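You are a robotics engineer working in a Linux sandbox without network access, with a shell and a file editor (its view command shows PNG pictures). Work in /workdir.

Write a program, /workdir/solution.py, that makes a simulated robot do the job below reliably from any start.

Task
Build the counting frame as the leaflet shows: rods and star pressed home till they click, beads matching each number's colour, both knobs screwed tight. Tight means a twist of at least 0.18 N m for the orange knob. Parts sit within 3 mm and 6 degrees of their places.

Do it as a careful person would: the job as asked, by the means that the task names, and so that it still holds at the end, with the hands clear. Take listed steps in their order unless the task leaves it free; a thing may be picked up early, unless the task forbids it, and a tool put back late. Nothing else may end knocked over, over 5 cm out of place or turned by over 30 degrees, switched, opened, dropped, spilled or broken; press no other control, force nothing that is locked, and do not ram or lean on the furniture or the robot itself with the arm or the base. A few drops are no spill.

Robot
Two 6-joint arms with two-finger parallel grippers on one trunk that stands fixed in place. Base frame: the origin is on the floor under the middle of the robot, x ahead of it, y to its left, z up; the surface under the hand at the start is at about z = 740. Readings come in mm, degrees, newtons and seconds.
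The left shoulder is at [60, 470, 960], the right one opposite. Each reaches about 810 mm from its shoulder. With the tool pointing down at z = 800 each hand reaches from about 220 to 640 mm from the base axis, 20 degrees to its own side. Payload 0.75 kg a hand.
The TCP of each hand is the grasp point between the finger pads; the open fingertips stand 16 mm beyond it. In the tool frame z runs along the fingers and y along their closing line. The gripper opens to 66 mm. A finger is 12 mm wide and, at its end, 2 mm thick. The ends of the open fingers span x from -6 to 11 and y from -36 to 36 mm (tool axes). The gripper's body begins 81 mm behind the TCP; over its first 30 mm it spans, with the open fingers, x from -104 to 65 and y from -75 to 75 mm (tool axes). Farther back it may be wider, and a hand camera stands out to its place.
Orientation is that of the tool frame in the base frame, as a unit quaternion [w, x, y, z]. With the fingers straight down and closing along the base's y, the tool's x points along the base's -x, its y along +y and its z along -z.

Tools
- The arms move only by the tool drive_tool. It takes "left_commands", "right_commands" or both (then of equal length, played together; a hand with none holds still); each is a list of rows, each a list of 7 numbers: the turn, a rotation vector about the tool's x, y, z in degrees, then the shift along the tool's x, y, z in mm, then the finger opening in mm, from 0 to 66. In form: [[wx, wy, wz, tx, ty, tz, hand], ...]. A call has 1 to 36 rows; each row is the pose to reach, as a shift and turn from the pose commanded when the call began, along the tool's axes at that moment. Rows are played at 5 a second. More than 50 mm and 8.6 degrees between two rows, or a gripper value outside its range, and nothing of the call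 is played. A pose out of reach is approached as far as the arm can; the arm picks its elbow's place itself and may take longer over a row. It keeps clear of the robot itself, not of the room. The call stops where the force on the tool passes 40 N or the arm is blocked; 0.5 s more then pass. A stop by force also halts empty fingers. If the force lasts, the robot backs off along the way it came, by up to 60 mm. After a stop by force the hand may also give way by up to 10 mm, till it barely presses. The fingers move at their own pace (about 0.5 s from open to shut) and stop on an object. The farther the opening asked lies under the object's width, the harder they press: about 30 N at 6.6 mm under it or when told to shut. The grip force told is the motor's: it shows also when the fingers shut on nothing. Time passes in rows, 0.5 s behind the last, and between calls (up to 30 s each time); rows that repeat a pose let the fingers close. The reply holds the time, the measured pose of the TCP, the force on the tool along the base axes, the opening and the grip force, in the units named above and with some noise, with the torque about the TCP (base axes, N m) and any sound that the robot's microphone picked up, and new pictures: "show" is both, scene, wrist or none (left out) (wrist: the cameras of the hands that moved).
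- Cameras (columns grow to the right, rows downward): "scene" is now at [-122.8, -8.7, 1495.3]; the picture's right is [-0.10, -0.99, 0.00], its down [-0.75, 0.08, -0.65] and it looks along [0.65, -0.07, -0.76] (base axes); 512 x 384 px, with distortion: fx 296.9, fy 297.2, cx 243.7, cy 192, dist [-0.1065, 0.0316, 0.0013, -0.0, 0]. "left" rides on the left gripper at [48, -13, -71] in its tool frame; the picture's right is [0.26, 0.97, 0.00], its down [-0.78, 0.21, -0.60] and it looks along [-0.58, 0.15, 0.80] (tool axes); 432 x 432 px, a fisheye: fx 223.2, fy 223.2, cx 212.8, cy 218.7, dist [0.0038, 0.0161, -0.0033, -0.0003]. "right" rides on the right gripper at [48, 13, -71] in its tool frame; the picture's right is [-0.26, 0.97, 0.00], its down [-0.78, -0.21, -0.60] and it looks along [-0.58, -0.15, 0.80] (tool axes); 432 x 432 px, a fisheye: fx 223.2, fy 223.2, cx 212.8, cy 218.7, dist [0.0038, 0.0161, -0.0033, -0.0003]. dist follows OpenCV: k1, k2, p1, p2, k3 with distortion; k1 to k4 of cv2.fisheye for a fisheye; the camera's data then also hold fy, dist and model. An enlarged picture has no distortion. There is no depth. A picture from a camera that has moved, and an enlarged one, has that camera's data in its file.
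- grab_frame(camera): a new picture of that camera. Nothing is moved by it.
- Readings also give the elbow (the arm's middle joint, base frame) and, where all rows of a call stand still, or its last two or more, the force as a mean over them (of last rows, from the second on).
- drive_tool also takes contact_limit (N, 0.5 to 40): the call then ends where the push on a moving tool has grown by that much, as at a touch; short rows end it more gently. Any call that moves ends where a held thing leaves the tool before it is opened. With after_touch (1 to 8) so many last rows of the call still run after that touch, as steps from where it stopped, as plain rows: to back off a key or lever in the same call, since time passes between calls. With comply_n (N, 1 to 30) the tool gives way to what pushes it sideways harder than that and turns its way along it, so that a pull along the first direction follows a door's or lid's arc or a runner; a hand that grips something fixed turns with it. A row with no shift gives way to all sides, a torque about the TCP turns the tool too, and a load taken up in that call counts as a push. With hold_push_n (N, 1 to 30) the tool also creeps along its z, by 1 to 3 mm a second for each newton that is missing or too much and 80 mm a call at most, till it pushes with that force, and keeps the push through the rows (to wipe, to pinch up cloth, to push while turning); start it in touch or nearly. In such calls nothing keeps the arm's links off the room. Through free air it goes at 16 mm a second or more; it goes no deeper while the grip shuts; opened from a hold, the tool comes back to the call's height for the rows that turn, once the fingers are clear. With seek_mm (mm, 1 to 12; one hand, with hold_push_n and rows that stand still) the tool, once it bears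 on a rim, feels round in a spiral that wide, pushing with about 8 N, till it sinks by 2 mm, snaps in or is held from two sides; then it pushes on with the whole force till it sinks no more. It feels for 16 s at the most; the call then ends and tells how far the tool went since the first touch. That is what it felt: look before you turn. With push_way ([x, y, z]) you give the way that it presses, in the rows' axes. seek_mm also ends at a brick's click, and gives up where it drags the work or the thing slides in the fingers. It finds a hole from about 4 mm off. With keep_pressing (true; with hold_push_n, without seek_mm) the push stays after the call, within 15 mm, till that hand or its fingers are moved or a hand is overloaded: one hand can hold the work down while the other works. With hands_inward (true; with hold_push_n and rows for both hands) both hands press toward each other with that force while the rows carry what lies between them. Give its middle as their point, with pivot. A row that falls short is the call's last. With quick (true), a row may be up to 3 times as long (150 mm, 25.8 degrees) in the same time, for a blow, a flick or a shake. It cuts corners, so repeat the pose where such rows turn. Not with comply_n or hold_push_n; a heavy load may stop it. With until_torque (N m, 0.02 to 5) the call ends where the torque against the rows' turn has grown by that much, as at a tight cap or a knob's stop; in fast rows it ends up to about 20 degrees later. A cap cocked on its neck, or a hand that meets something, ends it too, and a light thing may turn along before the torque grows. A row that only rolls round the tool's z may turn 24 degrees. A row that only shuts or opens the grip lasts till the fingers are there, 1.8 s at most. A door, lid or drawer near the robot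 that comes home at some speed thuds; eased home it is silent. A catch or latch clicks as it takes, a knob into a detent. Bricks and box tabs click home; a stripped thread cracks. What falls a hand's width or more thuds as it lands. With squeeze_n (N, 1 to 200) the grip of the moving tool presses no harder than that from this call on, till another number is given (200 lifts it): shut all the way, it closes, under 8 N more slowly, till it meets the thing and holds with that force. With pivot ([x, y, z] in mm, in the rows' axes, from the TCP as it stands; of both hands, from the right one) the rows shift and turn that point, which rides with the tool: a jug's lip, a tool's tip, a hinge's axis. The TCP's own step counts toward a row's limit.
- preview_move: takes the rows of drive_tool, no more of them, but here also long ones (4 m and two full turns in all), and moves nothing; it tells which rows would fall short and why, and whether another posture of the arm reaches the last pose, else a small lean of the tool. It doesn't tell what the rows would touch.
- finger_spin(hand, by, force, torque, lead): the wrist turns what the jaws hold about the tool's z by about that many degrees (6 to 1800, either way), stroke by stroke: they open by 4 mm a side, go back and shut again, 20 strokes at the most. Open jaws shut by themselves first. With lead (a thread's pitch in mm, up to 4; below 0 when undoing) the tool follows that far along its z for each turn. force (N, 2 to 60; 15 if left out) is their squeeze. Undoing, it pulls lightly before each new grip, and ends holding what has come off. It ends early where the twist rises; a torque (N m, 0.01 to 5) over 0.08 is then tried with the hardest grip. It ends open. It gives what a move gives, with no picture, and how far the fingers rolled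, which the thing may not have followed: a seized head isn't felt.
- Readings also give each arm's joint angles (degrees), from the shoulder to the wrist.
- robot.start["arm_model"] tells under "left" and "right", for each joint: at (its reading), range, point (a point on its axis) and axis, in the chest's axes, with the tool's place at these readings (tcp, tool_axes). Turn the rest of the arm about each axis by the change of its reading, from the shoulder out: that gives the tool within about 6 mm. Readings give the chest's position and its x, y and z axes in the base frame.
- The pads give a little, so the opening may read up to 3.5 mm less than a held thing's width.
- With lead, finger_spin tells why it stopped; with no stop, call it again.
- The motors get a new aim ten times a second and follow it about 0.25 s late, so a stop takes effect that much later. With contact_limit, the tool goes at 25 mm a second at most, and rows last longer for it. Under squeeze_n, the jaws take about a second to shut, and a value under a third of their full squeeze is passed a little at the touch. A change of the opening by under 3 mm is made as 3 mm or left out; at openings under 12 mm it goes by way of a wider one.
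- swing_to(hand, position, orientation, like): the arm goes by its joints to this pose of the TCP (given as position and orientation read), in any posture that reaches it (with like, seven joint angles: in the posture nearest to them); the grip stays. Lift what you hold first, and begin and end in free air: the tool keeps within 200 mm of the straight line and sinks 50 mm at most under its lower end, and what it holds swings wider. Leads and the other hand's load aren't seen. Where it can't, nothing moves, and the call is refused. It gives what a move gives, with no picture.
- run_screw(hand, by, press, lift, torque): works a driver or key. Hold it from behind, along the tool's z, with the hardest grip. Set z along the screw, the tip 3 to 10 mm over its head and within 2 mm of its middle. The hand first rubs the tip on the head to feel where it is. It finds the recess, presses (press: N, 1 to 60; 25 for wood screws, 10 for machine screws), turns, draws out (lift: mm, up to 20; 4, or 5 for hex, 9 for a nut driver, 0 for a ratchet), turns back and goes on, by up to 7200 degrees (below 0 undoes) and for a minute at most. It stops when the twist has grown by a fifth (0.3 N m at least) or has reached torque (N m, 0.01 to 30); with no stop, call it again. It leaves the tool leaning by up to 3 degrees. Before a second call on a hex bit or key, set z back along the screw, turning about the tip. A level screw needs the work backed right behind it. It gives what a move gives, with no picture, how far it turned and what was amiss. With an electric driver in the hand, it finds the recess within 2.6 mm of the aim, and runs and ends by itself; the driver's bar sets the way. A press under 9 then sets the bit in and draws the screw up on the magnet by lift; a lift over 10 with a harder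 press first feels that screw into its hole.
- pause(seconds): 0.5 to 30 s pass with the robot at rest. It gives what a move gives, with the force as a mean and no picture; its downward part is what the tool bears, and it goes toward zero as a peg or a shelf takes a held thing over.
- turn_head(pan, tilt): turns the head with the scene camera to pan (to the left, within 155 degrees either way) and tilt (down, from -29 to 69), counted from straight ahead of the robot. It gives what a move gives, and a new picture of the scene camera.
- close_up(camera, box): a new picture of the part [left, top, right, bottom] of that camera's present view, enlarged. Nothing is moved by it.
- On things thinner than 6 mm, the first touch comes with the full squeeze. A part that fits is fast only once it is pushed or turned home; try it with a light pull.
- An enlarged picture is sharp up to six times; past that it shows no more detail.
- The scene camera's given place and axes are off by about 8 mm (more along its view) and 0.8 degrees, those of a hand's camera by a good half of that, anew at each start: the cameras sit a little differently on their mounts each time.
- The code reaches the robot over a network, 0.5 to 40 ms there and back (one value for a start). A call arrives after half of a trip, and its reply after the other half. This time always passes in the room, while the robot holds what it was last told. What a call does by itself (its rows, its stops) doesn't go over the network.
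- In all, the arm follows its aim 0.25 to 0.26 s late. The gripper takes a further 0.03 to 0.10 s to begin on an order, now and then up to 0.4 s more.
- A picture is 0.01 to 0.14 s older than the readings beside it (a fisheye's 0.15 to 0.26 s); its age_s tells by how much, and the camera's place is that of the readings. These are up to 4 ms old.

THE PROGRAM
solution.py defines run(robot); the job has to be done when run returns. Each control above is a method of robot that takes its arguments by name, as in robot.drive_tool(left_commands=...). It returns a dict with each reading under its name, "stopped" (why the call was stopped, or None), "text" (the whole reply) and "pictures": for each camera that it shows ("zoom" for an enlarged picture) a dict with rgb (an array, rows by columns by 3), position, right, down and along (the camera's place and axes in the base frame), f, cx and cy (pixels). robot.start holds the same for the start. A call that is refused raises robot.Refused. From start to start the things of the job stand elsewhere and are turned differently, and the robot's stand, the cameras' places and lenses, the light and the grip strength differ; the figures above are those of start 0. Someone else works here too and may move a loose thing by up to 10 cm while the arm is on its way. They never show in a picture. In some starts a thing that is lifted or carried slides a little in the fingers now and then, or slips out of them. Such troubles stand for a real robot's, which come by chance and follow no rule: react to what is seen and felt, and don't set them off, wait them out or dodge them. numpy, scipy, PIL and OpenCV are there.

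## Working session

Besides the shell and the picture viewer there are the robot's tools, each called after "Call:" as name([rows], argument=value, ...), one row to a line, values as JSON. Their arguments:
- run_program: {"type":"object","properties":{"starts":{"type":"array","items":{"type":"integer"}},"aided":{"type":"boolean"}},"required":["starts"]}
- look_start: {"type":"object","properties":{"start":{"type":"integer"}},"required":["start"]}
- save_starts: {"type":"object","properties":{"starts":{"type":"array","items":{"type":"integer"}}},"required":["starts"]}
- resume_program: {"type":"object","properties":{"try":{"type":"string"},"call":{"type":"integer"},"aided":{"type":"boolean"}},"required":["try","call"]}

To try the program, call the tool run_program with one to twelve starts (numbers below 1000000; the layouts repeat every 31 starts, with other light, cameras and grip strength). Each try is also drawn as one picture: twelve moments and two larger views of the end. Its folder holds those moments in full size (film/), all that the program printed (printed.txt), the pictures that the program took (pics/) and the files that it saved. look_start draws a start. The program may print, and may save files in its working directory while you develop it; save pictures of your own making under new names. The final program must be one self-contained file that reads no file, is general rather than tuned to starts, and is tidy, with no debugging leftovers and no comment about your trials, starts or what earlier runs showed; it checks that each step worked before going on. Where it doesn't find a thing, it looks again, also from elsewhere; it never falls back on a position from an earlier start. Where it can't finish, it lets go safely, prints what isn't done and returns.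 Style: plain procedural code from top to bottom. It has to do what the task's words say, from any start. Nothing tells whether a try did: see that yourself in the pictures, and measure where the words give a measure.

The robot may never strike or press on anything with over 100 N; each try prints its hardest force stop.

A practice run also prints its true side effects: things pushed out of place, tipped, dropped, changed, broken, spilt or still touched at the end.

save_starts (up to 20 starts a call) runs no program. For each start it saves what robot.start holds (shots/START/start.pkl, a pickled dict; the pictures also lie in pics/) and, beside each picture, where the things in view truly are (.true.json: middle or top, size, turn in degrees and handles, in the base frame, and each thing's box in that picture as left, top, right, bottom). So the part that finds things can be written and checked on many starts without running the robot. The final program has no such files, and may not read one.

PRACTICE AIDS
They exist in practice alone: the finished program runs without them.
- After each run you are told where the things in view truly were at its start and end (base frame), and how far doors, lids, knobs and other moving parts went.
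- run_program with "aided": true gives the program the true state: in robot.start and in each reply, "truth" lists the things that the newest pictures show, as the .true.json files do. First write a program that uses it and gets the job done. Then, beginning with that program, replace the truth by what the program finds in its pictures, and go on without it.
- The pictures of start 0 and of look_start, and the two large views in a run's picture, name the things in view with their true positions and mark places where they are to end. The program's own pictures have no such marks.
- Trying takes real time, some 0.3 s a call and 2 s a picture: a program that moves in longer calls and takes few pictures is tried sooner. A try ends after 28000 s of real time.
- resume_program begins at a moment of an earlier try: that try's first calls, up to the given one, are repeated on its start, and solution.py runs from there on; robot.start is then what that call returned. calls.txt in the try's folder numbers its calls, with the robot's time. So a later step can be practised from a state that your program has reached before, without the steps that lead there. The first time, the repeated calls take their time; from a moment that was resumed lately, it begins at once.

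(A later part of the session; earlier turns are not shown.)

```bash
cd /workdir && cat src/h_hand.py src/h_search.py src/m_job.py src/z_run.py
```

```text
# ---------------------------------------------------------------- moving among things

FINGER_BOXES = np.array([[[-7, 0, 4], [9, 4, 16]], [[-11, 0, -20], [13, 9, 4]], [[-18, 0, -48], [18, 16, -20]], [[-26, 0, -81], [26, 25, -48]]], float)
BODY_BOXES = np.array([[[34, -26, -100], [63, 26, -58]], [[-45, -75, -112], [65, 75, -81]], [[-104, -30, -140], [-45, 30, -88]],
                       [[-55, -55, -260], [65, 55, -112]]], float)
CORNERS = grid([0, 1], [0, 1], [0, 1])


def hand_boxes(opening, load=None):
    """The hand and what it holds, as the low and high corners of boxes in the tool's frame."""
    finger = FINGER_BOXES + [0, opening / 2, 0]
    boxes = [finger, np.sort(finger * [1, -1, 1], 1), BODY_BOXES]
    if load:
        cloud = placed(load.grip, BALLS[load.kind][::2])
        boxes.append(np.stack([cloud[:, :3] - cloud[:, 3:], cloud[:, :3] + cloud[:, 3:]], 1))
    return np.vstack(boxes)


def clearance(pose, boxes, cloud):
    """How far the hand at this pose stays from the obstacles and from the robot's platform."""
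    local = carry(inverse(pose), cloud[:, :3])
    near = np.all((local > boxes[:, 0].min(0) - 40) & (local < boxes[:, 1].max(0) + 40), 1)
    outside = np.maximum(np.maximum(boxes[:, 0] - local[near, None], local[near, None] - boxes[:, 1]), 0)
    corners = carry(pose, boxes[:, None, 0] + CORNERS * (boxes[:, None, 1] - boxes[:, None, 0]))
    platform = np.maximum(corners[..., 0] - PLATFORM_EDGE, corners[..., 2] - PLATFORM_TOP).min()
    return min(np.min(length(outside) - cloud[near, 3:], initial=30.0), platform)


def lowest(pose, boxes):
    return carry(pose, boxes[:, None, 0] + CORNERS * (boxes[:, None, 1] - boxes[:, None, 0]))[..., 2].min()


def raised(arm, pose, height):
    """The joints for this pose lifted to a height, and drawn in as far as the arm's reach asks."""
    inward = level(bearing(arm.shoulder - pose[:3, 3]))
    for back in range(0, 200, 15):
        joints = joints_for(arm, shifted(pose, UP * max(height - pose[2, 3], 0) + inward * back))
        if joints[2] > JOINT_RANGE[2, 0] or height <= pose[2, 3]:
            break
    return joints


def between(start, end, stride=3.5):
    count = int(np.max(np.abs(end - start) * [1, 1, 1, 0.6, 0.6, 0.5]) / stride) + 1
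    return list(np.linspace(start, end, count + 1)[1:])


def travel(job, arm, goal, opening=None):
    """Goes to a pose in free air by the lowest way that is clear of everything."""
    if arm.adrift:
        swing(arm, arm.tool)
    cloud, boxes = obstacles(job), hand_boxes(arm.width if arm.load else max(arm.width, opening or 0), arm.load)

    def tightness(start, end):
        postures = between(start, end, 1.5)
        rooms = [min(clearance(pose, boxes, cloud), lowest(pose, boxes) - job.table - 8) for pose in true_tool(arm, np.array(postures))]
        return np.sum(np.maximum(18 - np.array(rooms), 0) ** 2) + 100 * max(-4 - min(map(room_of, postures)), 0)

    ways = []
    for height in np.arange(min(arm.tool[2, 3], goal[2, 3]), job.table + 380, 25):
        stops = [arm.joints, raised(arm, arm.tool, height), raised(arm, goal, height), joints_for(arm, goal)]
        costs = [tightness(start, end) for start, end in zip(stops, stops[1:])]
        ways.append((sum(costs), height, stops))
        if costs[1] < 10:
            break
    stops = min(ways, key=lambda way: way[:2])[2]
    log('   way', [(int(c), int(h)) for c, h, _ in ways])
    follow(arm, [joints for start, end in zip(stops, stops[1:]) if np.abs(end - start).max() > 0.05 for joints in between(start, end)] or stops[-1:], opening)


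def retire(job, arm):
    """Takes a hand out of the other's way and out of the head's view. A load is kept low and crosswise."""
    if arm.tool[1, 3] * arm.sign < 380 or arm.tool[0, 3] > 300:
        pose = frame([270, arm.sign * 430, TABLE + 210], tool_axes(90 * np.sign(-arm.joints[5]))) if arm.load else parked(arm)
        travel(job, arm, pose)
        swing(arm, pose)


def other_arm(job, arm):
    return job.right if arm is job.left else job.left


def make_way(job, arm):
    retire(job, other_arm(job, arm))


def nearest_arm(job, place):
    return min(job.left, job.right, key=lambda arm: length(place[:2] - arm.shoulder[:2]))


def lift(arm, rise, speed=10.0):
    follow(arm, [raised(arm, arm.tool, arm.tool[2, 3] + height) for height in np.linspace(0, rise, int(rise / speed) + 2)[1:]])


def commanded(arm):
    return backward(arm, arm.command)


def press(arm, pose, point, force, rows=8):
    """Presses down with a point of the tool's frame, harder row by row, while the tool heads for the pose."""
    joints = joints_for(arm, pose)
    lead = np.degrees(jacobian(arm, joints, carry(pose, point))[2]) * -force / 1000 / STIFFNESS
    start, end = commanded(arm), rest_command(arm, joints) + lead + 0.5 * droop(arm, joints)[1] * np.eye(6)[1]
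    return play(arm, [*np.linspace(start, end, rows + 1)[1:], end, end])


def come_down(arm, goal, point, correction, rise=10.0, speed=4.0):
    """Comes straight down to a pose, aiming beside it by a step about a point of the tool's frame. Gives the step that is missed."""
    tip = frame(point)
    aim = shifted(stepped(goal @ tip, correction) @ inverse(tip), 1.2 * level(bearing(goal[:3, 3] - arm.shoulder)) - 0.8 * UP)
    line(arm, shifted(aim, UP * rise), aim, speed=speed)
    return step_between(arm.tool @ tip, goal @ tip) * [1, 1, 1, 0, 0, 1]


def settle(arm, goal, point, tolerance, span=0.0, rise=10.0):
    """Comes down to a pose till that is exact, and gives the correction for the joints' friction.
    The span is how far the held thing stands out from the point."""
    correction, short = np.zeros(6), 0
    for gain in (0.7, 0.5, 0.4, 0.4):
        miss = come_down(arm, goal, point, correction, rise, max(rise / 5, 4.0))
        log('   settle', miss)
        short += miss[2] < -7
        if short == 2 or miss[2] < -16:
            raise Mishap(f'the {arm.side} hand came down on something')
        correction, rise = correction + gain * np.clip(miss, -6, 6), 10.0
        if length(miss[:2]) + span * abs(np.radians(miss[5])) < tolerance and abs(miss[2]) < 2.0:
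            break
    return correction


def set_grip(arm, opening):
    play(arm, [commanded(arm)] * 2, opening)


def let_go(arm, opening, rise=45.0):
    """Opens the fingers with the arm at ease, and lifts the hand off."""
    play(arm, [rest_command(arm, arm.joints)] * 2)
    set_grip(arm, opening)
    arm.load = None
    if rise:
        lift(arm, rise)


def pinches(arm, place, tilt):
    """Tool axes with a level closing line and this tilt, from all sides that the arm may come from."""
    swivels = range(-150, 151, 15) if tilt == 0 else range(-90, 91, 15)
    return [tool_axes(bearing(place - arm.shoulder) + swivel, tilt) for swivel in swivels]


def ease(arm, poses):
    """A mark for how well the arm's joints manage these poses; it falls steeply near their limits."""
    joints = np.array([joints_for(arm, pose) for pose in poses])
    room = min(map(room_of, joints))
    return min(room, 12) / 4 + 3 * min(room - 2, 0) - np.abs(joints[:, 3]).max() / 50 - np.abs(joints[:, 5]).max() / 150


# ---------------------------------------------------------------- looking again

def hand_views(job, places):
    """Views of these places on the table from above, each by the nearer hand's camera."""
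    for x, y in places:
        place = np.array([x, y, job.table])
        arm = nearest_arm(job, place)
        pose = None if arm.load else viewing_pose(arm, place, 340, 0, 5)
        if pose is not None:
            make_way(job, arm)
            travel(job, arm, pose, OPEN)
            yield look(job, arm, place + grid([-140, 140], [-140, 140], [0]))


def back_off(job):
    """Lifts the hands off whatever they were at. What they hold stays in them."""
    for arm in (job.left, job.right):
        if holding(arm):
            lift(arm, 40.0 * (arm.tool[2, 3] < job.table + 250))
        elif arm.tool[2, 3] < job.table + 250:
            let_go(arm, min(max(arm.width + 10, 24.0), OPEN), 40.0)
        else:
            arm.load = None


def find_base(job):
    """Notes where the base stands now. Where the head doesn't see it, the hands look for it."""
    retire(job, job.left)
    retire(job, job.right)
    found = base_from_head(job)
    if found is None:
        x, y = job.base[:2, 3]
        for view in hand_views(job, [(x, y), (x + 60, y - 60), (x + 60, y + 60), (x - 40, y - 100), (x - 40, y + 100)]):
            base = base_in_view(job, view, job.base)
            if base:
                found = view, base
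                break
        retire(job, job.left)
        retire(job, job.right)
    if found is None:
        raise Stuck('the base is not to be seen')
    add_placement(job, *found)


def hidden_parts(job, views, kind):
    """The loose parts of a kind with fallen rods too. The hands seek those only where the platform hides them from the head."""
    fallen = [rod for view in views if kind == 'rod' for rod in believable(job, view, fallen_rods(job, view))
              if view.camera is job.scene or (rod.pose[0, 3] < 250 and rod.support > 0.45)]
    return distinct(loose_parts(job, views, kind) + fallen)


def search(job, kind):
    """Looks for a part that the survey has missed: once more with the head's camera, then with the hands'."""
    places = [(x, side * y) for side in (1, -1) for x, y in ((230, 110), (420, 60), (280, 330), (540, 260), (540, 460))]
    for views in itertools.chain([head_views(job)], ([view] for view in hand_views(job, places))):
        found = hidden_parts(job, views, kind)
        log('search', kind, [(*p.pose[:3, 3].round().astype(int).tolist(), round(float(p.support), 2)) for p in found])
        if found:
            job.loose.append(found[0])
            return
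    job.phantoms = []


# ---------------------------------------------------------------- the job

STEPS = [(f'rod {number + 1}', 'rod', frame(hole + UP * (ROD_TOP - 63))) for number, hole in enumerate(HOLES)]
STEPS += [(f'{colour} bead {layer + 1}', colour, frame(hole + UP * (9 + 18 * layer)))
          for number, (colour, hole) in enumerate(zip(COLOURS, HOLES)) for layer in range(number + 1)]
STEPS += [('the top rail', 'rail', frame(POSTS.mean(0) + UP * (RAIL_TOP - 6)))]
STEPS += [(f'knob {number + 1}', 'knob', frame(post + UP * (RAIL_TOP + 11))) for number, post in enumerate(POSTS)]
STEPS += [('the star', 'star', frame(POSTS.mean(0) + UP * (RAIL_TOP + 6.5), yaw=90))]


def carrier(job):
    return next((arm for arm in (job.left, job.right) if arm.load), None)


def take_stock(job, kind):
    """Backs the hands off, and finds the base and the loose parts anew. A part that keeps failing is set down for a new grip."""
    back_off(job)
    before = job.placements[-1][:2]
    find_base(job)
    survey(job)
    if astray(job.placements[-1]) > 70 and not railed(job) and length(job.placements[-1][:2] - before) > 15:
        bring_base(job)
    if carrier(job) and carrier(job).load.tries > 1:
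        empty_hands(job)
    if not carrier(job) and not any(part.kind == kind for part in job.loose):
        search(job, kind)


def install(job, kind, seat):
    """Fetches a part, puts it on its seat and makes it fast. After a mishap it looks round and takes the work up again."""
    arm, shaken = None, False
    job.left.clicked = job.right.clicked = False
    for _ in range(16):
        try:
            if shaken:
                take_stock(job, kind)
            if carrier(job) or (arm is None and any(part.kind == kind for part in job.loose)):
                arm = carrier(job) or fetch(job, kind, job.base @ first_touch(kind, seat))
                put_on(job, arm, seat)
            elif arm is None:
                arm = nearest_arm(job, (job.base @ seat)[:3, 3])
            loose = len(job.loose)
            if made_fast(job, arm, kind, seat):
                return
            arm, shaken = None, len(job.loose) == loose
            log('NOT THERE', kind)
        except Mishap as mishap:
            print(f'At the {kind}: {mishap}.')
            log('MISHAP', mishap)
            shaken = True
    raise Stuck(f'the {kind} could not be put in place')


def empty_hands(job):
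    """Sets down what a hand still holds, and takes both hands away."""
    for arm in (job.left, job.right):
        if holding(arm):
            places = resting_places(job, arm.load, arm, True)
            if not places:
                raise Stuck(f'there is no room to set the {arm.load.kind} down')
            put_down(job, arm, min(places, key=lambda place: length(place[:2, 3] - arm.tool[:2, 3])))
        retire(job, arm)


def clear_lane(job):
    """Lays aside the parts that lie where the base is to be drawn."""
    for _ in range(4):
        part = next((part for part in job.loose if part.pose[0, 3] < 440 and abs(part.pose[1, 3]) < 200), None)
        if part is None:
            return
        try:
            plan, spot = plan_relay(job, part, part.pose)
            log('lane', part.kind, plan.mark, None if spot is None else spot[:3, 3])
            if plan.mark < -6:
                return
            move_part(job, plan, spot)
        except Mishap as mishap:
            print(f'While making room: {mishap}.')
            log('MISHAP', mishap)
            back_off(job)
        empty_hands(job)
        survey(job)


def build(job):
    learn_errors(job)
    survey(job)
    clear_lane(job)
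    set_up_base(job)
    survey(job)
    job.earlier = head_views(job)
    assemble(job)


def assemble(job):
    for name, kind, seat in STEPS[len(job.built):]:
        checkpoint(job, name.replace(' ', '_'))
        install(job, kind, seat)
        job.built.append(Record(kind=kind, pose=seat))
        job.empty_holes = job.empty_holes[1:]


def run(robot):
    job = new_job(robot)
    for action in (build, empty_hands):
        try:
            action(job)
        except (Stuck, Mishap, robot.Refused) as trouble:
            print(f'Stopped: {trouble}.')
    missing = [name for name, _, _ in STEPS[len(job.built):]]
    print('Not done: ' + ', '.join(missing) + '.' if missing else 'The counting frame is built.')
```

```bash
cd /workdir && cat src/j_pick.py
```

```text
# ---------------------------------------------------------------- picking up

# The height on the part at which it is pinched, how far along the fingers that lies, and its width there.
PINCH = {'rod': (48.0, 3.0, 8.0), 'rail': (1.5, 10.0, 28.0), 'knob': (3.5, 10.0, 28.0), 'star': (1.5, 11.0, 44.0),
         **dict.fromkeys(COLOURS, (2.5, 10.0, 30.0))}
SPIN_STEP = {'rail': 180, 'star': 72}
TILTS = (0, 10, 20, 30, 40, 50, -40, -50)
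FINGERTIP = np.array([1.0, 0.0, 16.0])
FLIP = frame(np.zeros(3), turn([0, 180, 0]))


def hold_of(kind, spin, tilt, along=0.0, back=0.0):
    """The tool's pose in the frame of a part that it pinches."""
    height, depth, _ = PINCH[kind]
    axes = tool_axes(spin, tilt)
    return frame([along, 0, height] - (depth + back) * axes[:, 2], axes)


def holds_of(part, tilt):
    """The ways to pinch a part with this tilt of the tool against its axis, in groups that are alike
    for what follows, each with what it costs."""
    if part.kind == 'rail':
        return [([hold_of('rail', spin, tilt, along, back)], (along / 20) ** 2 + back / 2)
                for spin in (0, 180) for along in (0, -20, 20, -50, 50) for back in (0, 4.5)]
    if part.kind == 'star':
        return [([shifted(hold_of('star', point + side, tilt), 4.0 * level(point))], 0) for point in range(0, 360, 72) for side in (90, -90)]
    if abs(part.pose[2, 2]) > 0.75:
        return [([hold_of(part.kind, spin, tilt) for spin in range(0, 360, 15)], 0)]
    return [([hold_of(part.kind, bearing(part.pose[2, :2]) + 180 * (tilt > 0), tilt, 0, 12 * (part.kind == 'rod'))], 0)]


def best_pose(job, arm, poses, opening, cloud, rise):
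    """The best of these working poses by the room in the joints and round the hand, with its mark."""
    best, boxes = (-np.inf, None), hand_boxes(opening)
    for mark, pose in sorted([(ease(arm, [pose, shifted(pose, UP * rise)]), pose) for pose in poses if pose[2, 2] < -0.5], key=lambda pair: -pair[0]):
        if mark > best[0]:
            room = min(clearance(pose, boxes, cloud), clearance(shifted(pose, UP * 15), boxes, cloud), lowest(pose, boxes) - job.table + 4)
            best = max(best, (mark + 0.25 * min(room - 8, 0) + 2.5 * min(room - 2, 0), pose), key=lambda pair: pair[0])
    return best


def spun(target, kind):
    """The poses of a part that are as good as the target, given its symmetry."""
    return [target @ frame(np.zeros(3), yaw=spin) for spin in range(0, 360, SPIN_STEP.get(kind, 15))]


def plan_pick(job, arm, part, target, tilts):
    """The best way to take a part such that it can be brought to the target too."""
    cloud, width, best = obstacles(job, part), PINCH[part.kind][2], Record(mark=-np.inf)
    turned = [] if upright(part) or part.kind in ('knob', 'rail') else [part.pose @ FLIP]
    for pose, tilt, gap in itertools.product([part.pose] + turned, tilts, (18.0, 9.0)):
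        for group, cost in holds_of(Record(kind=part.kind, pose=pose), tilt):
            cost += min(abs(tilt), 50) / 25 + (18 - gap) / 6
            if 6 - cost > best.mark:
                mark, tool = best_pose(job, arm, [pose @ hold for hold in group], width + gap, cloud, 45)
                if mark + 3 - cost > best.mark:
                    mark += best_pose(job, arm, [goal @ group[0] for goal in spun(target, part.kind)], width + 8, cloud, 35)[0] - cost
                    if mark > best.mark:
                        best = Record(mark=mark, arm=arm, part=part, pose=pose, tool=tool, opening=width + gap)
    return best


def plan_rolled(job, arm, rail):
    """A plan for taking the rail from above, beside its peg, whichever way up it lies."""
    foot = np.abs(rail.pose[2, 1:3]) @ [RADII['rail'], 6]
    tools = [frame(carry(rail.pose, [along, 0, 0]) + UP * (4 - foot), tool_axes(yaw_of(rail.pose) + spin, tilt)) @ frame(-FINGERTIP)
             for along in (-26, 26) for spin in (0, 180) for tilt in (0, 15)]
    mark, tool = best_pose(job, arm, tools, 44.0, obstacles(job, rail), 45)
    return Record(mark=mark - 6, arm=arm, part=rail, pose=rail.pose, tool=tool, opening=44.0)


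def look_at_rod(job, arm, rod):
    """A standing or fallen rod as the hand's camera finds it near its noted place, or None."""
    view = look(job, arm, carry(rod.pose, [[0, 0, 63], [0, 0, -10 if upright(rod) else -63]]), 24)
    if upright(rod):
        hidden, spread, poses = (-70, -25), [2, 2, 1.5, 0.7, 0.7, 0.1], [rod.pose]
        moves = grid(np.arange(-18, 18.1, 0.75), np.arange(-18, 18.1, 0.75), [-1.5, 0, 1.5])
    else:
        hidden, spread, heading = (99, 99), [2, 2, 1.5, 2, 2, 2], bearing(rod.pose[:3, 2])
        poses = [lying(rod.pose[:3, 3] + UP * 63 * np.sin(np.radians(abs(slope))), heading + more) @ frame(np.zeros(3), turn([0, slope, 0]))
                 for more in (0, -2, 2, -4, 4, -6, 6) for slope in (0, -5, 5, -10, 10, -16, 16)]
        moves = grid(range(-18, 19, 2), range(-15, 16), [-3, 2]) @ turn(UP * heading).T
    pose, plainness = plainest_rod(view, poses, moves, hidden)
    seen = fitted([view], 'rod', pose, spread, (1.5, 1, 1), 60.0 * upright(rod), hidden)
    log('look rod plain', plainness, 'support', seen.support, seen.count, 'step', step_between(rod.pose, seen.pose))
    return seen if plainness > 0.36 and seen.support > 0.55 else None


def look_at_part(job, arm, part):
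    """The part as the hand's camera finds it at or near its noted place, or None."""
    kind, guesses = part.kind, [part.pose]
    if kind == 'rod':
        return look_at_rod(job, arm, part)
    view = look(job, arm, carry(part.pose, grid([-80, 80] if kind == 'rail' else [0], [0], [0])), RADII[kind] + 14)
    if kind == 'rail':
        spread = [6, 6, 4, 8, 8, 3]
        guesses += [shifted(part.pose, 6 * level(angle)) for angle in range(0, 360, 60)]
    elif abs(part.pose[2, 2]) > 0.75:
        spread = [6, 6, 2.5, 3, 3, 8 if kind == 'star' else 0.1]
    else:
        spread = [6, 6, 2.5, 6, 6, 12]
        guesses += [stepped(part.pose, np.array([0, 0, 0, 0, 0, angle])) for angle in (-40, -20, 20, 40, 180)]
    seen = best_of(fitted([view], kind, guess, spread, (7, 4, 2.5, 1.5, 1, 1)) for guess in guesses)
    log('look', kind, 'support', seen.support, seen.count, 'step', step_between(part.pose, seen.pose))
    return seen if seen.support > 0.45 and seen.count > 25 else None


def holding(arm):
    return arm.load is not None and abs(arm.width + 1.3 - arm.load.width) < (2.6 if arm.load.kind in ('rod', 'rail') else 7)


def swung_grip(load, angle):
    """The grip on a load that has swung about the fingers' closing line."""
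    pinch = frame(UP * PINCH[load.kind][1])
    return pinch @ frame(np.zeros(3), turn([0, angle, 0])) @ inverse(pinch) @ load.grip


def rod_in_hand(view, load):
    """The grip, swung and slid, at which a rod's tip stands out best and its upper end shows as a dark disc."""
    shades, best = np.log(view.image + 25) * 100, (-np.inf, None)
    moves = grid(np.arange(-1.5, 1.6, 0.5), np.arange(-18, 18.1, 0.75)) @ [[0, 1, 0], load.grip[:3, 2]]
    for angle in np.arange(-20, 20.1, 0.4):
        pose = swung_grip(load, angle)
        outlines = tip_shape(carry(inverse(pose), view.pose[:3, 3]))[0][:2], ring(UP * 63, 2.8, 24)
        tip, disc = (contrast(shades, pixels, 2 * across) for pixels, _, across in (outline_pixels(view, pose, *outline, moves) for outline in outlines))
        scores = np.minimum(2.5 * length(tip), 100).mean(1) + np.clip(2 * disc.mean(-1), -7, 24).mean(1) - 0.4 * length(moves) - 0.15 * abs(angle)
        best = max(best, (scores.max(), shifted(pose, moves[scores.argmax()])), key=lambda pair: pair[0])
    return best[1]


def look_at_held_rod(job, arm):
    """Measures how a rod sits in the hand. Its tip hardly shows against wood, so it is held over the dark platform."""
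    load = arm.load
    poses = [goal @ inverse(load.grip) for goal in spun(frame([120, arm.sign * 110, PLATFORM_TOP + 93]), 'rod')]
    travel(job, arm, max(poses, key=lambda pose: ease(arm, [pose]) + 2 * pose[1, 1]))
    ends = [carry(swung_grip(load, angle), UP * height) for angle, height in ((0, 70), (-20, -63), (20, -63))]
    view = look(job, arm, carry(arm.tool, ends), 14)
    view.pose = inverse(arm.tool) @ view.pose
    seen = fitted([view], 'tip', rod_in_hand(view, load), [0.2, 0.5, 0.2, 0.7, 1, 0.7], (1.5, 1, 1), PINCH['rod'][0])
    log('load rod plain support', seen.support, seen.count, 'step', step_between(load.grip, seen.pose), 'pinch', carry(inverse(seen.pose), UP * 3))
    if not holding(arm) or seen.support < 0.4:
        raise Mishap('the rod is not seen in the hand')
    load.grip = seen.pose


def look_at_load(job, arm):
    """Measures how any other part sits in the hand, where it may have slid or swung. Gives the view, in the tool's frame."""
    load, kind, fits = arm.load, arm.load.kind, []
    view = look(job, arm, carry(arm.tool @ load.grip, grid([-125, -75, 75, 125] if kind == 'rail' else [0], [0], [0])), RADII[kind] + 12)
    view.pose = inverse(arm.tool) @ view.pose
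    for angle, slide in itertools.product((0, 5, -5, 10, -10, 18, -18), (0, 6, -6)):
        seen = fitted([view], kind, shifted(swung_grip(load, angle), UP * slide), [4, 1.5, 4, 1, 3, 3 if kind in SPIN_STEP else 1], (5, 3, 2, 1.5, 1, 1))
        fits.append((seen, 0.005 * abs(angle) + 0.01 * abs(slide)))
        if fits[0][0].support > 0.55:
            break
    seen = max(fits, key=lambda pair: pair[0].support - pair[1])[0]
    log('load', kind, 'support', seen.support, seen.count, len(fits), 'step', step_between(load.grip, seen.pose), 'grip', seen.pose[:3, 3])
    if not holding(arm) or seen.count < 15:
        raise Mishap(f'the {kind} is not seen in the hand')
    load.grip = seen.pose
    return view


def grasp(arm, part, pose):
    """Shuts the fingers on a part, with the tool at about this pose, and makes sure that they hold it."""
    opening = arm.opening
    set_grip(arm, SHUT)
    grip = inverse(arm.tool) @ part.pose
    width = np.abs(grip[1, 1:3]) @ [2 * RADII['rail'], HEIGHTS['rail']] if part.kind == 'rail' else PINCH[part.kind][2]
    arm.load = Record(kind=part.kind, grip=shifted(grip, [0, (inverse(pose) @ part.pose - grip)[1, 3], 0]), width=width, tries=0)
    log('grip', arm.width, width, step_between(pose, arm.tool), arm.reply[arm.side + '_grasp_force'])
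    if not holding(arm):
        let_go(arm, opening, 0.0)
        line(arm, arm.tool @ frame(-45 * UP), speed=10.0)
        raise Mishap(f'the fingers missed the {part.kind}')


def pick(job, plan):
    """Takes a part and lifts it. Tells whether it did: a part that lies otherwise than noted needs a new plan."""
    arm, kind = plan.arm, plan.part.kind
    log('PICK', kind, arm.side, plan.mark, plan.opening, joints_for(arm, plan.tool), 'tilt', np.degrees(np.arccos(min(-plan.tool[2, 2], 1))), plan.pose[:3, 3])
    make_way(job, arm)
    travel(job, arm, shifted(plan.tool, UP * 45), plan.opening)
    seen = look_at_part(job, arm, Record(kind=kind, pose=plan.pose))
    if seen is None:
        job.phantoms.append(plan.part)
        raise Mishap(f'the {kind} is not where it was')
    if length(step_between(plan.pose, seen.pose)[3:]) > (7 if kind == 'rail' else 15):
        plan.part.pose = seen.pose
        return False
    pose = seen.pose @ inverse(plan.pose) @ plan.tool
    settle(arm, pose, UP * PINCH[kind][1], 0.7 if kind == 'knob' else 1.8, rise=35.0)
    if kind == 'rod' and not upright(seen):
        line(arm, shifted(arm.tool, -3 * UP), speed=2.0)
    grasp(arm, seen, pose)
    job.loose = [other for other in job.loose if other is not plan.part]
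    lift(arm, 42.0)
    return True


def put_down(job, arm, place):
    """Sets the held part down at a pose on the table or, where the grip doesn't allow that, as it hangs."""
    load = arm.load
    mark, pose = best_pose(job, arm, [goal @ inverse(load.grip) for goal in spun(place, load.kind)], arm.width + 10, obstacles(job), 35)
    if mark < -30:
        pose = frame(place[:3, 3], tool_axes(bearing(place[:3, 3] - arm.shoulder), 10))
        pose = shifted(pose, UP * (job.table + 1 - lowest(pose, hand_boxes(arm.width, load))))
    travel(job, arm, shifted(pose, UP * 35))
    line(arm, shifted(pose, UP * 10), shifted(pose, -UP), speed=4.0)
    job.loose.append(Record(kind=load.kind, pose=frame((arm.tool @ load.grip)[:3, 3], (pose @ load.grip)[:3, :3]), support=1.0))
    let_go(arm, PINCH[load.kind][2] + 12)


def move_part(job, plan, place):
    if pick(job, plan):
        (look_at_held_rod if plan.part.kind == 'rod' else look_at_load)(job, plan.arm)
        put_down(job, plan.arm, place)


def resting_places(job, part, arm, standing):
    """Free places on the table from which this arm takes a part easily, upright or on its side."""
    cloud, places = np.vstack([obstacles(job, part), job.lane]), []
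    for spot in grid(range(250, 520, 30), range(-330, 331, 30), [job.table]):
        heading = bearing(spot - arm.shoulder)
        for yaw in (heading, 90) if part.kind == 'rail' else (heading,):
            place = frame(spot + UP * HEIGHTS[part.kind] / 2, yaw=yaw) if standing else lying(spot + UP * RADII[part.kind], yaw + 90)
            body = placed(place, BALLS[part.kind][::3])
            if 330 - 40 * (yaw == 90) < length(spot[:2] - arm.shoulder[:2]) < 550 and body[:, 0].min() > PLATFORM_EDGE + 45:
                places += [place] * bool(np.min(length(body[:, None, :2] - cloud[:, :2]) - cloud[:, 3]) > 32)
    return places


def plan_relay(job, part, target):
    """A plan for laying a part elsewhere or another way up, such that it can then be brought to the target."""
    last, first = nearest_arm(job, target[:3, 3]), nearest_arm(job, part.pose[:3, 3])
    best, spot, cloud = Record(mark=-np.inf), None, obstacles(job, part)
    for standing in {'rod': [False], 'rail': [True]}.get(part.kind, [True, False]):
        places = resting_places(job, part, last if standing else first, standing)
        places.sort(key=lambda place: abs(length(place[:2, 3] - first.shoulder[:2]) - 480))
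        if standing:
            holds = [hold for group, _ in holds_of(Record(kind=part.kind, pose=np.eye(4)), 0) for hold in group]
            places = (place for place in places if best_pose(job, last, [place @ hold for hold in holds], PINCH[part.kind][2] + 18, cloud, 45)[0] > 2)
        for place in itertools.islice(places, 5):
            plan = plan_pick(job, first, part, place, TILTS if standing else (90, 60, 120, 135))
            if plan.mark > best.mark:
                best, spot = plan, place
        if best.mark > -6:
            break
    return best, spot


def hand_over(job, giver):
    """Passes the rail in the air to the other hand, which takes it by its far face. Gives that arm."""
    taker = other_arm(job, giver)
    grip = giver.load.grip @ FLIP if giver.load.grip[2, 2] < 0 else giver.load.grip
    poses = [frame([360, 0, job.table + height], turn([taker.sign * -lean, 0, 0]) @ turn(UP * spin))
             for height in (320, 450) for lean in (50, 70, 90) for spin in (0, 180)]
    holds = [hold_of('rail', spin, 0, 0 if abs(grip[0, 3]) > 20 else np.copysign(26, grip[:3, 0] @ grip[:3, 3])) for spin in (0, 180)]
    pose, hold = max(itertools.product(poses, holds), key=lambda pair: ease(giver, [pair[0] @ inverse(grip)]) + ease(taker, [pair[0] @ pair[1]]))
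    log('HAND OVER', giver.side, joints_for(giver, pose @ inverse(grip)), joints_for(taker, pose @ hold))
    retire(job, taker)
    travel(job, giver, pose @ inverse(grip))
    travel(job, taker, giver.tool @ grip @ hold @ frame(-60 * UP), 50.0)
    seen = look_at_part(job, taker, Record(kind='rail', pose=giver.tool @ grip))
    if seen is None:
        raise Mishap('the rail is not seen in the hand')
    line(taker, seen.pose @ hold, speed=6.0)
    grasp(taker, seen, seen.pose @ hold)
    let_go(giver, 50.0, 0.0)
    line(giver, giver.tool @ frame(-70 * UP), speed=10.0)
    retire(job, giver)
    return taker


def peg_up(job, arm):
    """Passes the rail from hand to hand till one holds it squarely from the peg's side. Gives that arm."""
    for _ in range(2):
        if abs(arm.load.grip[1, 1]) > 0.95 and peg_shows(look_at_load(job, arm), arm.load.grip):
            break
        arm = hand_over(job, arm)
    return arm


def fetch(job, kind, target):
    """Takes a part of this kind such that it can be brought to the target, by way of the table if need be. Gives the arm."""
    for _ in range(6):
        parts = [part for part in job.loose if part.kind == kind]
        if not parts:
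            raise Mishap(f'no loose {kind} is to be seen')
        plans = [plan_pick(job, arm, part, target, (0,) if kind == 'knob' else TILTS)
                 for part in parts for arm in (job.left, job.right) if length(part.pose[:2, 3] - arm.shoulder[:2]) < 780]
        plan = max(plans + [Record(mark=-np.inf)], key=lambda plan: plan.mark)
        relay, spot = plan_relay(job, min(parts, key=lambda part: part.pose[0, 3]), target) if plan.mark < -2 else (plan, None)
        if kind == 'rail' and max(plan.mark, relay.mark) < -12:
            plan = max([plan] + [plan_rolled(job, arm, parts[0]) for arm in (job.left, job.right)], key=lambda plan: plan.mark)
        log('plans', kind, plan.mark, relay.mark, None if spot is None else spot[:3, 3])
        if max(plan.mark, relay.mark) < -25:
            job.phantoms += parts
            raise Mishap(f'no hand can take the {kind} as it lies')
        if relay.mark - 4 > plan.mark:
            move_part(job, relay, spot)
        elif pick(job, plan):
            return plan.arm
    raise Mishap(f'the {kind} could not be taken')
```

```bash
cd /workdir && cat src/k_place.py src/l_fasten.py
```

```text
# ---------------------------------------------------------------- putting a held part onto the frame
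# A seat is the pose that a part has on the finished frame, in the base's frame.

ROD_TOP, RAIL_TOP, STROKE = 108.0, 110.0, 155.0
# The height at which a part's lower end first meets what it goes on or into, how much lower it is tried,
# and how much lower it has to get to be on.
ENTRY = {'rod': (0.0, 9.0, 5.0), 'rail': (STUD_TOP, 8.0, 5.0), 'knob': (STUD_TOP, 2.0, 0.7), 'star': (RAIL_TOP + PEG_HEIGHT, 8.0, 3.5),
         **dict.fromkeys(COLOURS, (ROD_TOP, 12.0, 6.0))}


def round_about(radius):
    return [radius * level(angle) for angle in np.linspace(0, 360, int(4 * radius), endpoint=False)]


# The offsets that are tried, in groups with a new measurement before each. A rod that misses swings in the fingers.
CENTRE = [np.zeros(3)]
ROD_TRIES = [[offset] for offset in CENTRE * 3 + round_about(1.2)]
OTHER_TRIES = [CENTRE * 2 + round_about(radius) for radius in (1.1, 1.1, 2.1, 3.0)]


def first_touch(kind, seat):
    """The pose over its seat at which a part begins to go on."""
    return shifted(seat, UP * (ENTRY[kind][0] + HEIGHTS[kind] / 2 - seat[2, 3]))


def railed(job):
    return any(part.kind == 'rail' for part in job.built)


def frame_shape(job):
    """The digits and holes of the base with the studs and rods that stand free on it."""
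    columns = [('post', post + UP * STUD_TOP, -7 if railed(job) else -50) for post in POSTS]
    columns += [('rod', part.pose[:3, 3], 30) for part in job.built if part.kind == 'rod' and not railed(job)]

    def shape(eye):
        return base_shape(job.empty_holes)(eye) + [(points[points[:, 2] > least] + place, tangents[points[:, 2] > least], edge)
                                                    for kind, place, least in columns for points, tangents, edge in shape_of(kind)(eye - place)]
    return shape


def borne_out(view, shape, pose, share):
    """Whether a good number of a shape's edges show, with this share of them lying right on it."""
    edges = gather_edges(view, Record(shape=shape, pose=pose), 3.0)[0]
    log('   borne', np.sum(np.abs(edges[:, 6]) < 2.5 * edges[:, 7]), len(edges))
    return np.sum(np.abs(edges[:, 6]) < 2.5 * edges[:, 7]) > max(35, share * len(edges))


def look_at_frame(job, arm, seat):
    """The base's pose as the hand's camera finds it round a seat, or None."""
    along = np.clip(seat[0, 3], -45, 45)
    view = look(job, arm, carry(job.base, np.vstack([grid([along - 50, along + 50], [-50, 22], [0]), seat[:3, 3]])), 8)
    for shift in [np.zeros(3)] + [distance * level(angle) for distance in (7, 14) for angle in range(0, 360, 45)]:
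        base = fit([view], new_part(frame_shape(job), shifted(job.base, shift), [8, 8, 1, 0.2, 0.2, 4]), (5, 4, 3, 2, 1, 1))
        if borne_out(view, base_shape([]), base.pose, 0.8) and borne_out(view, base.shape, base.pose, 0.55):
            log('frame', base.support, base.count, len(gather_edges(view, base, 3.0)[0]), shift, step_between(job.base, base.pose))
            DEV.frame(view, base)
            if length(carry(base.pose, POSTS) - carry(job.base, POSTS)).max() > 3:
                job.base = frame([*base.pose[:2, 3], job.base[2, 3]], yaw=yaw_of(base.pose))
            return base.pose
    return None


def approach(job, arm, kind, seat, pose, opening=None):
    """Goes to 35 mm over a pose and gives the base's pose as measured from there. Where the hand or
    the rail hides the digits, that is done from the side first."""
    behind = carry(inverse(job.base) @ pose, arm.mount[:3, 3])[1] - POSTS[0, 1]
    if arm.load and kind == 'rail':
        aside = 50.0 * (behind > 0)
    else:
        aside = -max(behind + 15, 0) * (kind == 'rail' or railed(job))
    for vantage in ([0, aside, 35], [0, min(aside, 0) - 40, 60], [-0.5 * seat[0, 3], min(aside, 0) - 60, 80]):
        place = shifted(pose, job.base[:3, :3] @ vantage)
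        travel(job, arm, true_tool(arm, raised(arm, shifted(place, -UP), place[2, 3])), opening)
        base = look_at_frame(job, arm, seat)
        if base is not None:
            if length(np.subtract(vantage, UP * 35)) > 15:
                line(arm, shifted(pose, UP * 35))
            return base
    raise Mishap('the base is not where it was')


def hover(job, arm, seat):
    """Brings the held part over its seat and measures both. Gives the tool's pose at first touch."""
    load = arm.load
    if load.kind == 'rod':
        look_at_held_rod(job, arm)
    for _ in range(3):
        touches = spun(job.base @ first_touch(load.kind, seat), load.kind)
        mark, pose = best_pose(job, arm, [touch @ inverse(load.grip) for touch in touches], arm.width + 8, obstacles(job), 35)
        log('hover', mark, None if pose is None else joints_for(arm, pose))
        if mark < -30:
            break
        touch = inverse(job.base) @ pose @ load.grip
        base = approach(job, arm, load.kind, touch, pose)
        if load.kind != 'rod':
            look_at_load(job, arm)
        exact = base @ touch @ inverse(load.grip)
        step = step_between(pose, exact)
        if length(step[:3]) < 15 and length(step[3:]) < 7:
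            return exact
    raise Mishap(f'the {load.kind} sits askew in the hand')


def lower_end(load):
    return carry(load.grip, -UP * HEIGHTS[load.kind] / 2)


def sunk(arm, pose, point):
    """How far a point of the tool's frame lies under its place at this pose."""
    return (carry(pose, point) - carry(arm.tool, point))[2]


def roll(arm, angle, **options):
    """Turns the last joint alone to this angle. Tells whether that was stopped."""
    start = commanded(arm)
    end = np.append(start[:5], angle)
    stopped = play(arm, [*np.linspace(start, end, int(abs(angle - start[5]) / 23) + 2)[1:], end], **options)
    if stopped:
        arm.command = forward(arm, np.append(start[:5], arm.joints[5]))
    return bool(stopped)


def mate(arm, pose, offsets):
    """Lowers the held part past its first touch, at each of these offsets till it goes on.
    Gives the tool's pose at first touch as corrected, or None."""
    kind, point = arm.load.kind, lower_end(arm.load)
    _, depth, enough = ENTRY[kind]
    correction = settle(arm, shifted(pose, UP * 5), point, 2.0 if kind in COLOURS else 0.9, POSTS[1, 0] * (kind == 'rail'), 25.0)
    for offset in offsets:
        miss = come_down(arm, shifted(pose, offset - UP * depth), point, correction, depth + 10)
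        log('   mate', offset, miss, 'depth', depth + miss[2], arm.force, arm.width)
        if not holding(arm):
            raise Mishap(f'the {kind} slipped out')
        if sunk(arm, pose, point) > enough:
            return shifted(pose, (offset + correction[:3]) * [1, 1, 0])
        correction += 0.3 * np.clip(miss, -2, 2) * [1, 1, 0, 0, 0, 1]
    return None


def start_thread(arm, pose):
    """Sets the held knob on its stud and turns it with a light push. Tells whether it went onto the thread."""
    point = lower_end(arm.load)
    _, depth, enough = ENTRY['knob']
    correction = settle(arm, shifted(pose, UP * 4), point, 0.8, rise=25.0)
    miss = come_down(arm, shifted(pose, -UP * depth), point, correction, depth + 10)
    log('   mate knob', miss, 'depth', depth + miss[2], arm.force, arm.width)
    press(arm, shifted(pose, -UP), point, 6, 2)
    log('   thread', carry(arm.tool, point) - carry(pose, point), arm.force)
    angle = commanded(arm)[5]
    roll(arm, STROKE, until_torque=0.12)
    log('   thread', carry(arm.tool, point) - carry(pose, point), arm.force, arm.width)
    if holding(arm) and sunk(arm, pose, point) < enough and not roll(arm, angle - 20, until_torque=0.12):
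        return False
    let_go(arm, 40.0, 0.0)
    return True


def press_home(arm, pose, point, forces):
    """Presses with each of these forces till there is a click, or till the hand slips past its pose."""
    for force in forces:
        if arm.clicked or sunk(arm, pose, point) > 3 or press(arm, pose, point, force, 4):
            break
        log('   press', force, carry(pose, point) - carry(arm.tool, point), arm.force, arm.clicked)


def slide_on(job, arm, pose, seat):
    """Takes a part that has gone on down toward its seat and lets it go. Tells whether it went down."""
    kind, point = arm.load.kind, lower_end(arm.load)
    depth = first_touch(kind, seat)[2, 3] - seat[2, 3]
    if kind in COLOURS:
        cloud, boxes = obstacles(job), hand_boxes(40.0)
        depth = max([deep for deep in range(20, 50, 5) if deep < depth - 2 and clearance(shifted(pose, -UP * deep), boxes, cloud) > 5], default=20)
    line(arm, shifted(pose, -UP * (depth + 3 * (kind == 'rail'))), speed=4.0)
    log('slid', depth, sunk(arm, pose, point), arm.force)
    if sunk(arm, pose, point) < (10 if kind in COLOURS else depth - 8):
        return False
    if kind in ('rod', 'star'):
        press_home(arm, shifted(pose, -UP * depth), point, (9, 15, 20))
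    let_go(arm, min(PINCH[kind][2] + 12, OPEN), depth + 25.0 if kind in COLOURS else 45.0)
    return True


def put_on(job, arm, seat):
    """Puts the held part on its seat."""
    job.left.clicked, job.right.clicked, kind = False, False, arm.load.kind
    arm = peg_up(job, arm) if kind == 'rail' else arm
    arm.load.tries += 1
    if kind == 'knob':
        for offset in CENTRE * 2 + round_about(1.2):
            if start_thread(arm, shifted(hover(job, arm, seat), offset)):
                return
            lift(arm, 35.0, 6.0)
    else:
        for offsets in ROD_TRIES if kind == 'rod' else OTHER_TRIES:
            pose = mate(arm, hover(job, arm, seat), offsets)
            if pose is not None and slide_on(job, arm, pose, seat):
                return
            lift(arm, 35.0, 6.0)
    raise Mishap(f'the {kind} does not go on')


# ---------------------------------------------------------------- making fast and checking

TIGHT = 0.18


def go_over(job, arm, kind, seat, height, opening):
    """Hovers over the place at this height on a seat, as upright as may be. Gives the pose with
    the fingertips on that place, and the base's pose as measured."""
    make_way(job, arm)
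    place, cloud, plans = carry(job.base @ seat, UP * height), obstacles(job), []
    for tilt in (0, 10, 20, 30, 40):
        mark, pose = best_pose(job, arm, [frame(place - axes @ FINGERTIP, axes) for axes in pinches(arm, place, tilt)], 4.0, cloud, 35)
        plans.append((mark - tilt / 10, pose))
    pose = max(plans, key=lambda plan: plan[0])[1]
    return pose, approach(job, arm, kind, seat, pose, opening)


def off_seat(seen, base, seat):
    """The step from its seat to where a part is seen, with the turn taken as the least that its symmetry allows."""
    return min((step_between(pose, seen.pose) for pose in spun(base @ seat, seen.kind)), key=lambda step: length(step[3:]))


def press_on_top(job, kind, seat):
    """Presses a rod or the star home with the shut fingertips. Tells whether it was on its seat."""
    arm = nearest_arm(job, (job.base @ seat)[:3, 3])
    pose, base = go_over(job, arm, kind, seat, HEIGHTS[kind] / 2 + 1.5, 30.0)
    top = carry(pose, FINGERTIP)
    seen = look_at_part(job, arm, Record(kind=kind, pose=base @ shifted(seat, 1.5 * UP)))
    if seen is None:
        return False
    if kind == 'star' and (abs(off_seat(seen, base, seat)[5]) > 4 or length(off_seat(seen, base, seat)[:3]) > 6):
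        job.loose.append(seen)
        return False
    aside, home = ((carry(place, UP * HEIGHTS[kind] / 2) - top) * [1, 1, 0] for place in (seen.pose, base @ seat))
    log('on top', arm.side, aside, home, np.degrees(np.arccos(min(-pose[2, 2], 1))))
    set_grip(arm, 2.0)
    for _ in range(3):
        correction = settle(arm, shifted(pose, aside + UP * 5), FINGERTIP, 1.0, rise=25.0)
        come_down(arm, shifted(pose, aside - UP * 5), FINGERTIP, correction, 14.0)
        press_home(arm, shifted(pose, home - 2 * UP), FINGERTIP, (10, 17, 23, 28, 33, 38))
        slipped = sunk(arm, pose, FINGERTIP) > 5
        let_go(arm, 2.0, 30.0)
        if arm.clicked:
            return True
        if slipped:
            raise Mishap(f'the fingers slipped off the {kind}')
    print(f'The {kind} bears a firm push on its seat, but no click was heard.')
    return True


def twist_felt(arm, steps):
    """The mean twist against the last joint while that turns on by small steps."""
    twists = []
    for _ in range(steps):
        roll(arm, commanded(arm)[5] + 4.0)
        twists.append(-np.dot(arm.reply[arm.side + '_moment'], arm.tool[:3, 2]))
    log('twists', np.array(twists))
    return np.mean(twists[1:])


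def grip_knob(job, arm, knob, angle):
    """Looks at the knob on its stud and grips it in line with the tool, with the last joint at this angle.
    Gives the knob as seen."""
    roll(arm, angle)
    seen = look_at_part(job, arm, knob)
    if seen is None:
        raise Mishap('the knob is not where it was')
    height, depth, _ = PINCH['knob']
    pose = frame(seen.pose[:3, 3] + UP * (height + depth), tool_axes(yaw_of(arm.tool) + 180))
    miss = carry(pose, UP * depth) - carry(arm.tool, UP * depth)
    if length(miss[:2]) > 1.2 or abs(miss[2]) > 2.5:
        settle(arm, pose, UP * depth, 0.9, rise=max(-miss[2], 8.0))
    set_grip(arm, SHUT)
    log('knob grip', arm.width, miss, carry(pose, UP * depth) - carry(arm.tool, UP * depth))
    if not 22 < arm.width < 31:
        let_go(arm, 40.0)
        raise Mishap('the fingers missed the knob')
    return seen


def screw_tight(job, seat):
    """Turns the knob on its stud, stroke by stroke, till it is down and tight. Tells whether it was on its thread."""
    knob = Record(kind='knob', pose=job.base @ shifted(seat, 5 * UP))
    arm = nearest_arm(job, knob.pose[:3, 3])
    if length(arm.tool[:3, 3] - knob.pose[:3, 3]) > 30:
        base = go_over(job, arm, 'knob', seat, 17.0, 40.0)[1]
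        knob = look_at_part(job, arm, Record(kind='knob', pose=base @ shifted(seat, 3 * UP)))
        if knob is None:
            return False
        step = off_seat(knob, base, seat)
        log('knob off', step)
        if length(step[:2]) > 3.5 or step[2] > 9.5:
            job.loose.append(knob)
            return False
    met, twists = False, []
    for _ in range(12):
        if met:
            roll(arm, -60.0)
            friction = twist_felt(arm, 4)
        knob = grip_knob(job, arm, knob, commanded(arm)[5] if met else -STROKE)
        height = knob.pose[2, 3] - (job.base @ seat)[2, 3]
        log('knob height', height, met)
        if met:
            twists.append(twist_felt(arm, 7) - friction)
            log('TWIST', twists[-1], friction)
            if height < 2.5 and (twists[-1] > TIGHT * 1.1 or np.sum(np.array(twists) > 0.1) == 3):
                let_go(arm, 40.0)
                if max(twists) < TIGHT:
                    print(f'A knob turns no further with this grip, at a twist of about {max(twists):.2f} N m.')
                return True
        if height > 9.5 or len(twists) > 3:
            break
        met = roll(arm, STROKE, until_torque=0.1) or height < 0.3
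        let_go(arm, 40.0, 0.0)
    let_go(arm, 40.0)
    raise Mishap('a knob does not screw down')


def bead_seated(job, arm, kind, seat):
    """Whether the bead's paint shows on the far side of its top, where no lower bead is seen."""
    place = (job.base @ seat)[:3, 3]
    base = look_at_frame(job, arm, seat) if length(arm.tool[:2, 3] - place[:2]) < 60 else None
    if base is None:
        base = go_over(job, arm, kind, seat, STUD_TOP - seat[2, 3], 40.0)[1]
    view = look(job, arm, place, 26)
    away = bearing(place - view.pose[:3, 3])
    rim = [[carry(base @ seat, UP * 8.5) + 11.3 * level(away + side * angle) for angle in range(30, 76, 5)] for side in (-1, 1)]
    log('seated', kind, painted(sample(view.image, project(view, np.array(rim))), kind, 0.65).mean())
    return painted(sample(view.image, project(view, np.array(rim))), kind, 0.65).mean() > 0.6


def rail_seated(job, arm, seat):
    """Whether the rail lies on the posts. One that hangs on the studs counts as loose again."""
    base = go_over(job, arm, 'rail', seat, 15.0, 40.0)[1]
    seen = look_at_part(job, arm, Record(kind='rail', pose=base @ seat)) or look_at_part(job, arm, Record(kind='rail', pose=base @ first_touch('rail', seat)))
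    if seen is None:
        return False
    step = off_seat(seen, base, seat)
    log('rail off', step)
    if length(step[:3]) + POSTS[1, 0] * np.radians(length(np.cross(step[3:], base[:3, 0]))) < 3.5:
        return True
    job.loose.append(seen)
    return False


def made_fast(job, arm, kind, seat):
    """Does what is left to do for a part on its seat. Tells whether it is there and finished."""
    if kind in ('rod', 'star'):
        return job.left.clicked or job.right.clicked or press_on_top(job, kind, seat)
    if kind == 'knob':
        return screw_tight(job, seat)
    return rail_seated(job, arm, seat) if kind == 'rail' else bead_seated(job, arm, kind, seat)
```

```bash
cd /workdir && cat tools/lg.sh; grep -c INJECTED runs/045_start*/log.txt; tools/lg.sh 045_start5 180 250 170 | grep -v -E "way \[|borne|settle" | head -50
```

```text
#!/bin/bash
# lg.sh RUN_startN from to [width]
grep -vE "   way" /workdir/runs/$1/log.txt | awk -F'[][ ]' -v a=$2 -v b=$3 '$2>=a && $2<=b' | sed -E 's/ +/ /g; s/\[ /[/g; s/^\[([0-9]+) [0-9]+s\]/\1/' | cut -c1-${4:-150}
runs/045_start1/log.txt:2
runs/045_start11/log.txt:2
runs/045_start14/log.txt:3
runs/045_start16/log.txt:3
runs/045_start2/log.txt:3
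runs/045_start3/log.txt:3
runs/045_start4/log.txt:3
runs/045_start5/log.txt:2
runs/045_start6/log.txt:3
runs/045_start7/log.txt:1
runs/045_start8/log.txt:2
runs/045_start9/log.txt:3
180 INJECTED DROP rail [542.85 -83.79 807.41]
182 MISHAP the held thing left the tool
195 survey [('rod', 466, -388, 812, 1.0, 0.96), ('rod', 615, -400, 812, 1.0, 0.89), ('rod', 515, -392, 812, 1.0, 0.89), ('rod', 565, -397, 812, 1.0, 0.88), ('rail', 540, 
198 frame 1.0 258 258 [0. 0. 0.] [0.05 -0.19 -0.13 -0.02 -0.04 -0.18]
199 look rail support 0.35 56 step [-0.82 -10.64 -6.21 -1.72 28.37 -2.57]
200 look rail support 0.34 55 step [-5.9 2.17 -4.18 2.39 19.9 0.09]
200 NOT THERE rail
213 survey [('rod', 466, -388, 812, 1.0, 0.96), ('rod', 515, -392, 812, 1.0, 0.87), ('rod', 615, -400, 812, 1.0, 0.87), ('rod', 565, -397, 812, 1.0, 0.86), ('rail', 540, 
213 plans rail 3.16 3.16 None
213 PICK rail right 3.16 46.0 [45.03 57.21 57.07 -18.43 47.99 47.08] tilt 19.61 [539.61 -82.29 751.13]
216 look rail support 1.0 140 step [3.69 -1.48 -4.15 -1.19 -0.6 -0.12]
218 grip 27.0 28.01 [0.9 0.99 1.51 -0.01 -0.2 -0.09] 30.5
221 load rail support 0.86 134 1 step [-0.05 -0.17 -0.25 -0.1 -0.37 0.07] grip [1.96 -0.17 12.23]
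221 peg 5.833997
221 hover 2.67 [61.89 25.06 87.27 6.67 47.75 -29.08]
224 frame 0.76 179 179 [0. 0. 0.] [0.96 -0.3 -0.24 -0.07 -0.02 -0.26]
225 load rail support 0.87 135 1 step [-0.14 0.01 0.35 -0.05 -0.05 0.08] grip [1.82 -0.16 12.57]
228 mate [0. 0. 0.] [-0.86 -0.4 -0.24 0. 0. 0.28] depth 7.76 [-0.1 3.1 -0.4] 27.0
229 slid 19.0 18.67 [1.7 0.3 3.4]
235 frame 0.81 210 210 [0. 0. 0.] [0.09 -0.2 -0. 0.02 -0. -0.2 ]
236 look rail support 0.7 98 step [0.46 0.01 0.3 0.09 1.86 -0.16]
236 rail off [0.46 0.01 0.3 0.09 1.86 -0.16]
236 CHECKPOINT knob_1
236 plans knob -53.31 1.69 [400. 60. 752.38]
236 PICK knob right 1.69 46.0 [31.11 49.8 74.54 -19.13 80.28 156. ] tilt 30.29 [457.48 -313.44 755.47]
239 look knob support 1.0 55 step [-1.96 1.56 1.23 1.55 -1.22 -0. ]
242 grip 26.3 28.0 [-0.09 0.5 0.07 0.09 -0.13 -0.18] 30.1
245 load knob support 0.65 40 1 step [-0.57 -0.11 -0.67 -0.15 0.08 0.06] grip [0.84 -0.11 12.62]
246 INJECTED DROP knob [421.33 -1.61 848.32]
248 MISHAP the held thing left the tool
```

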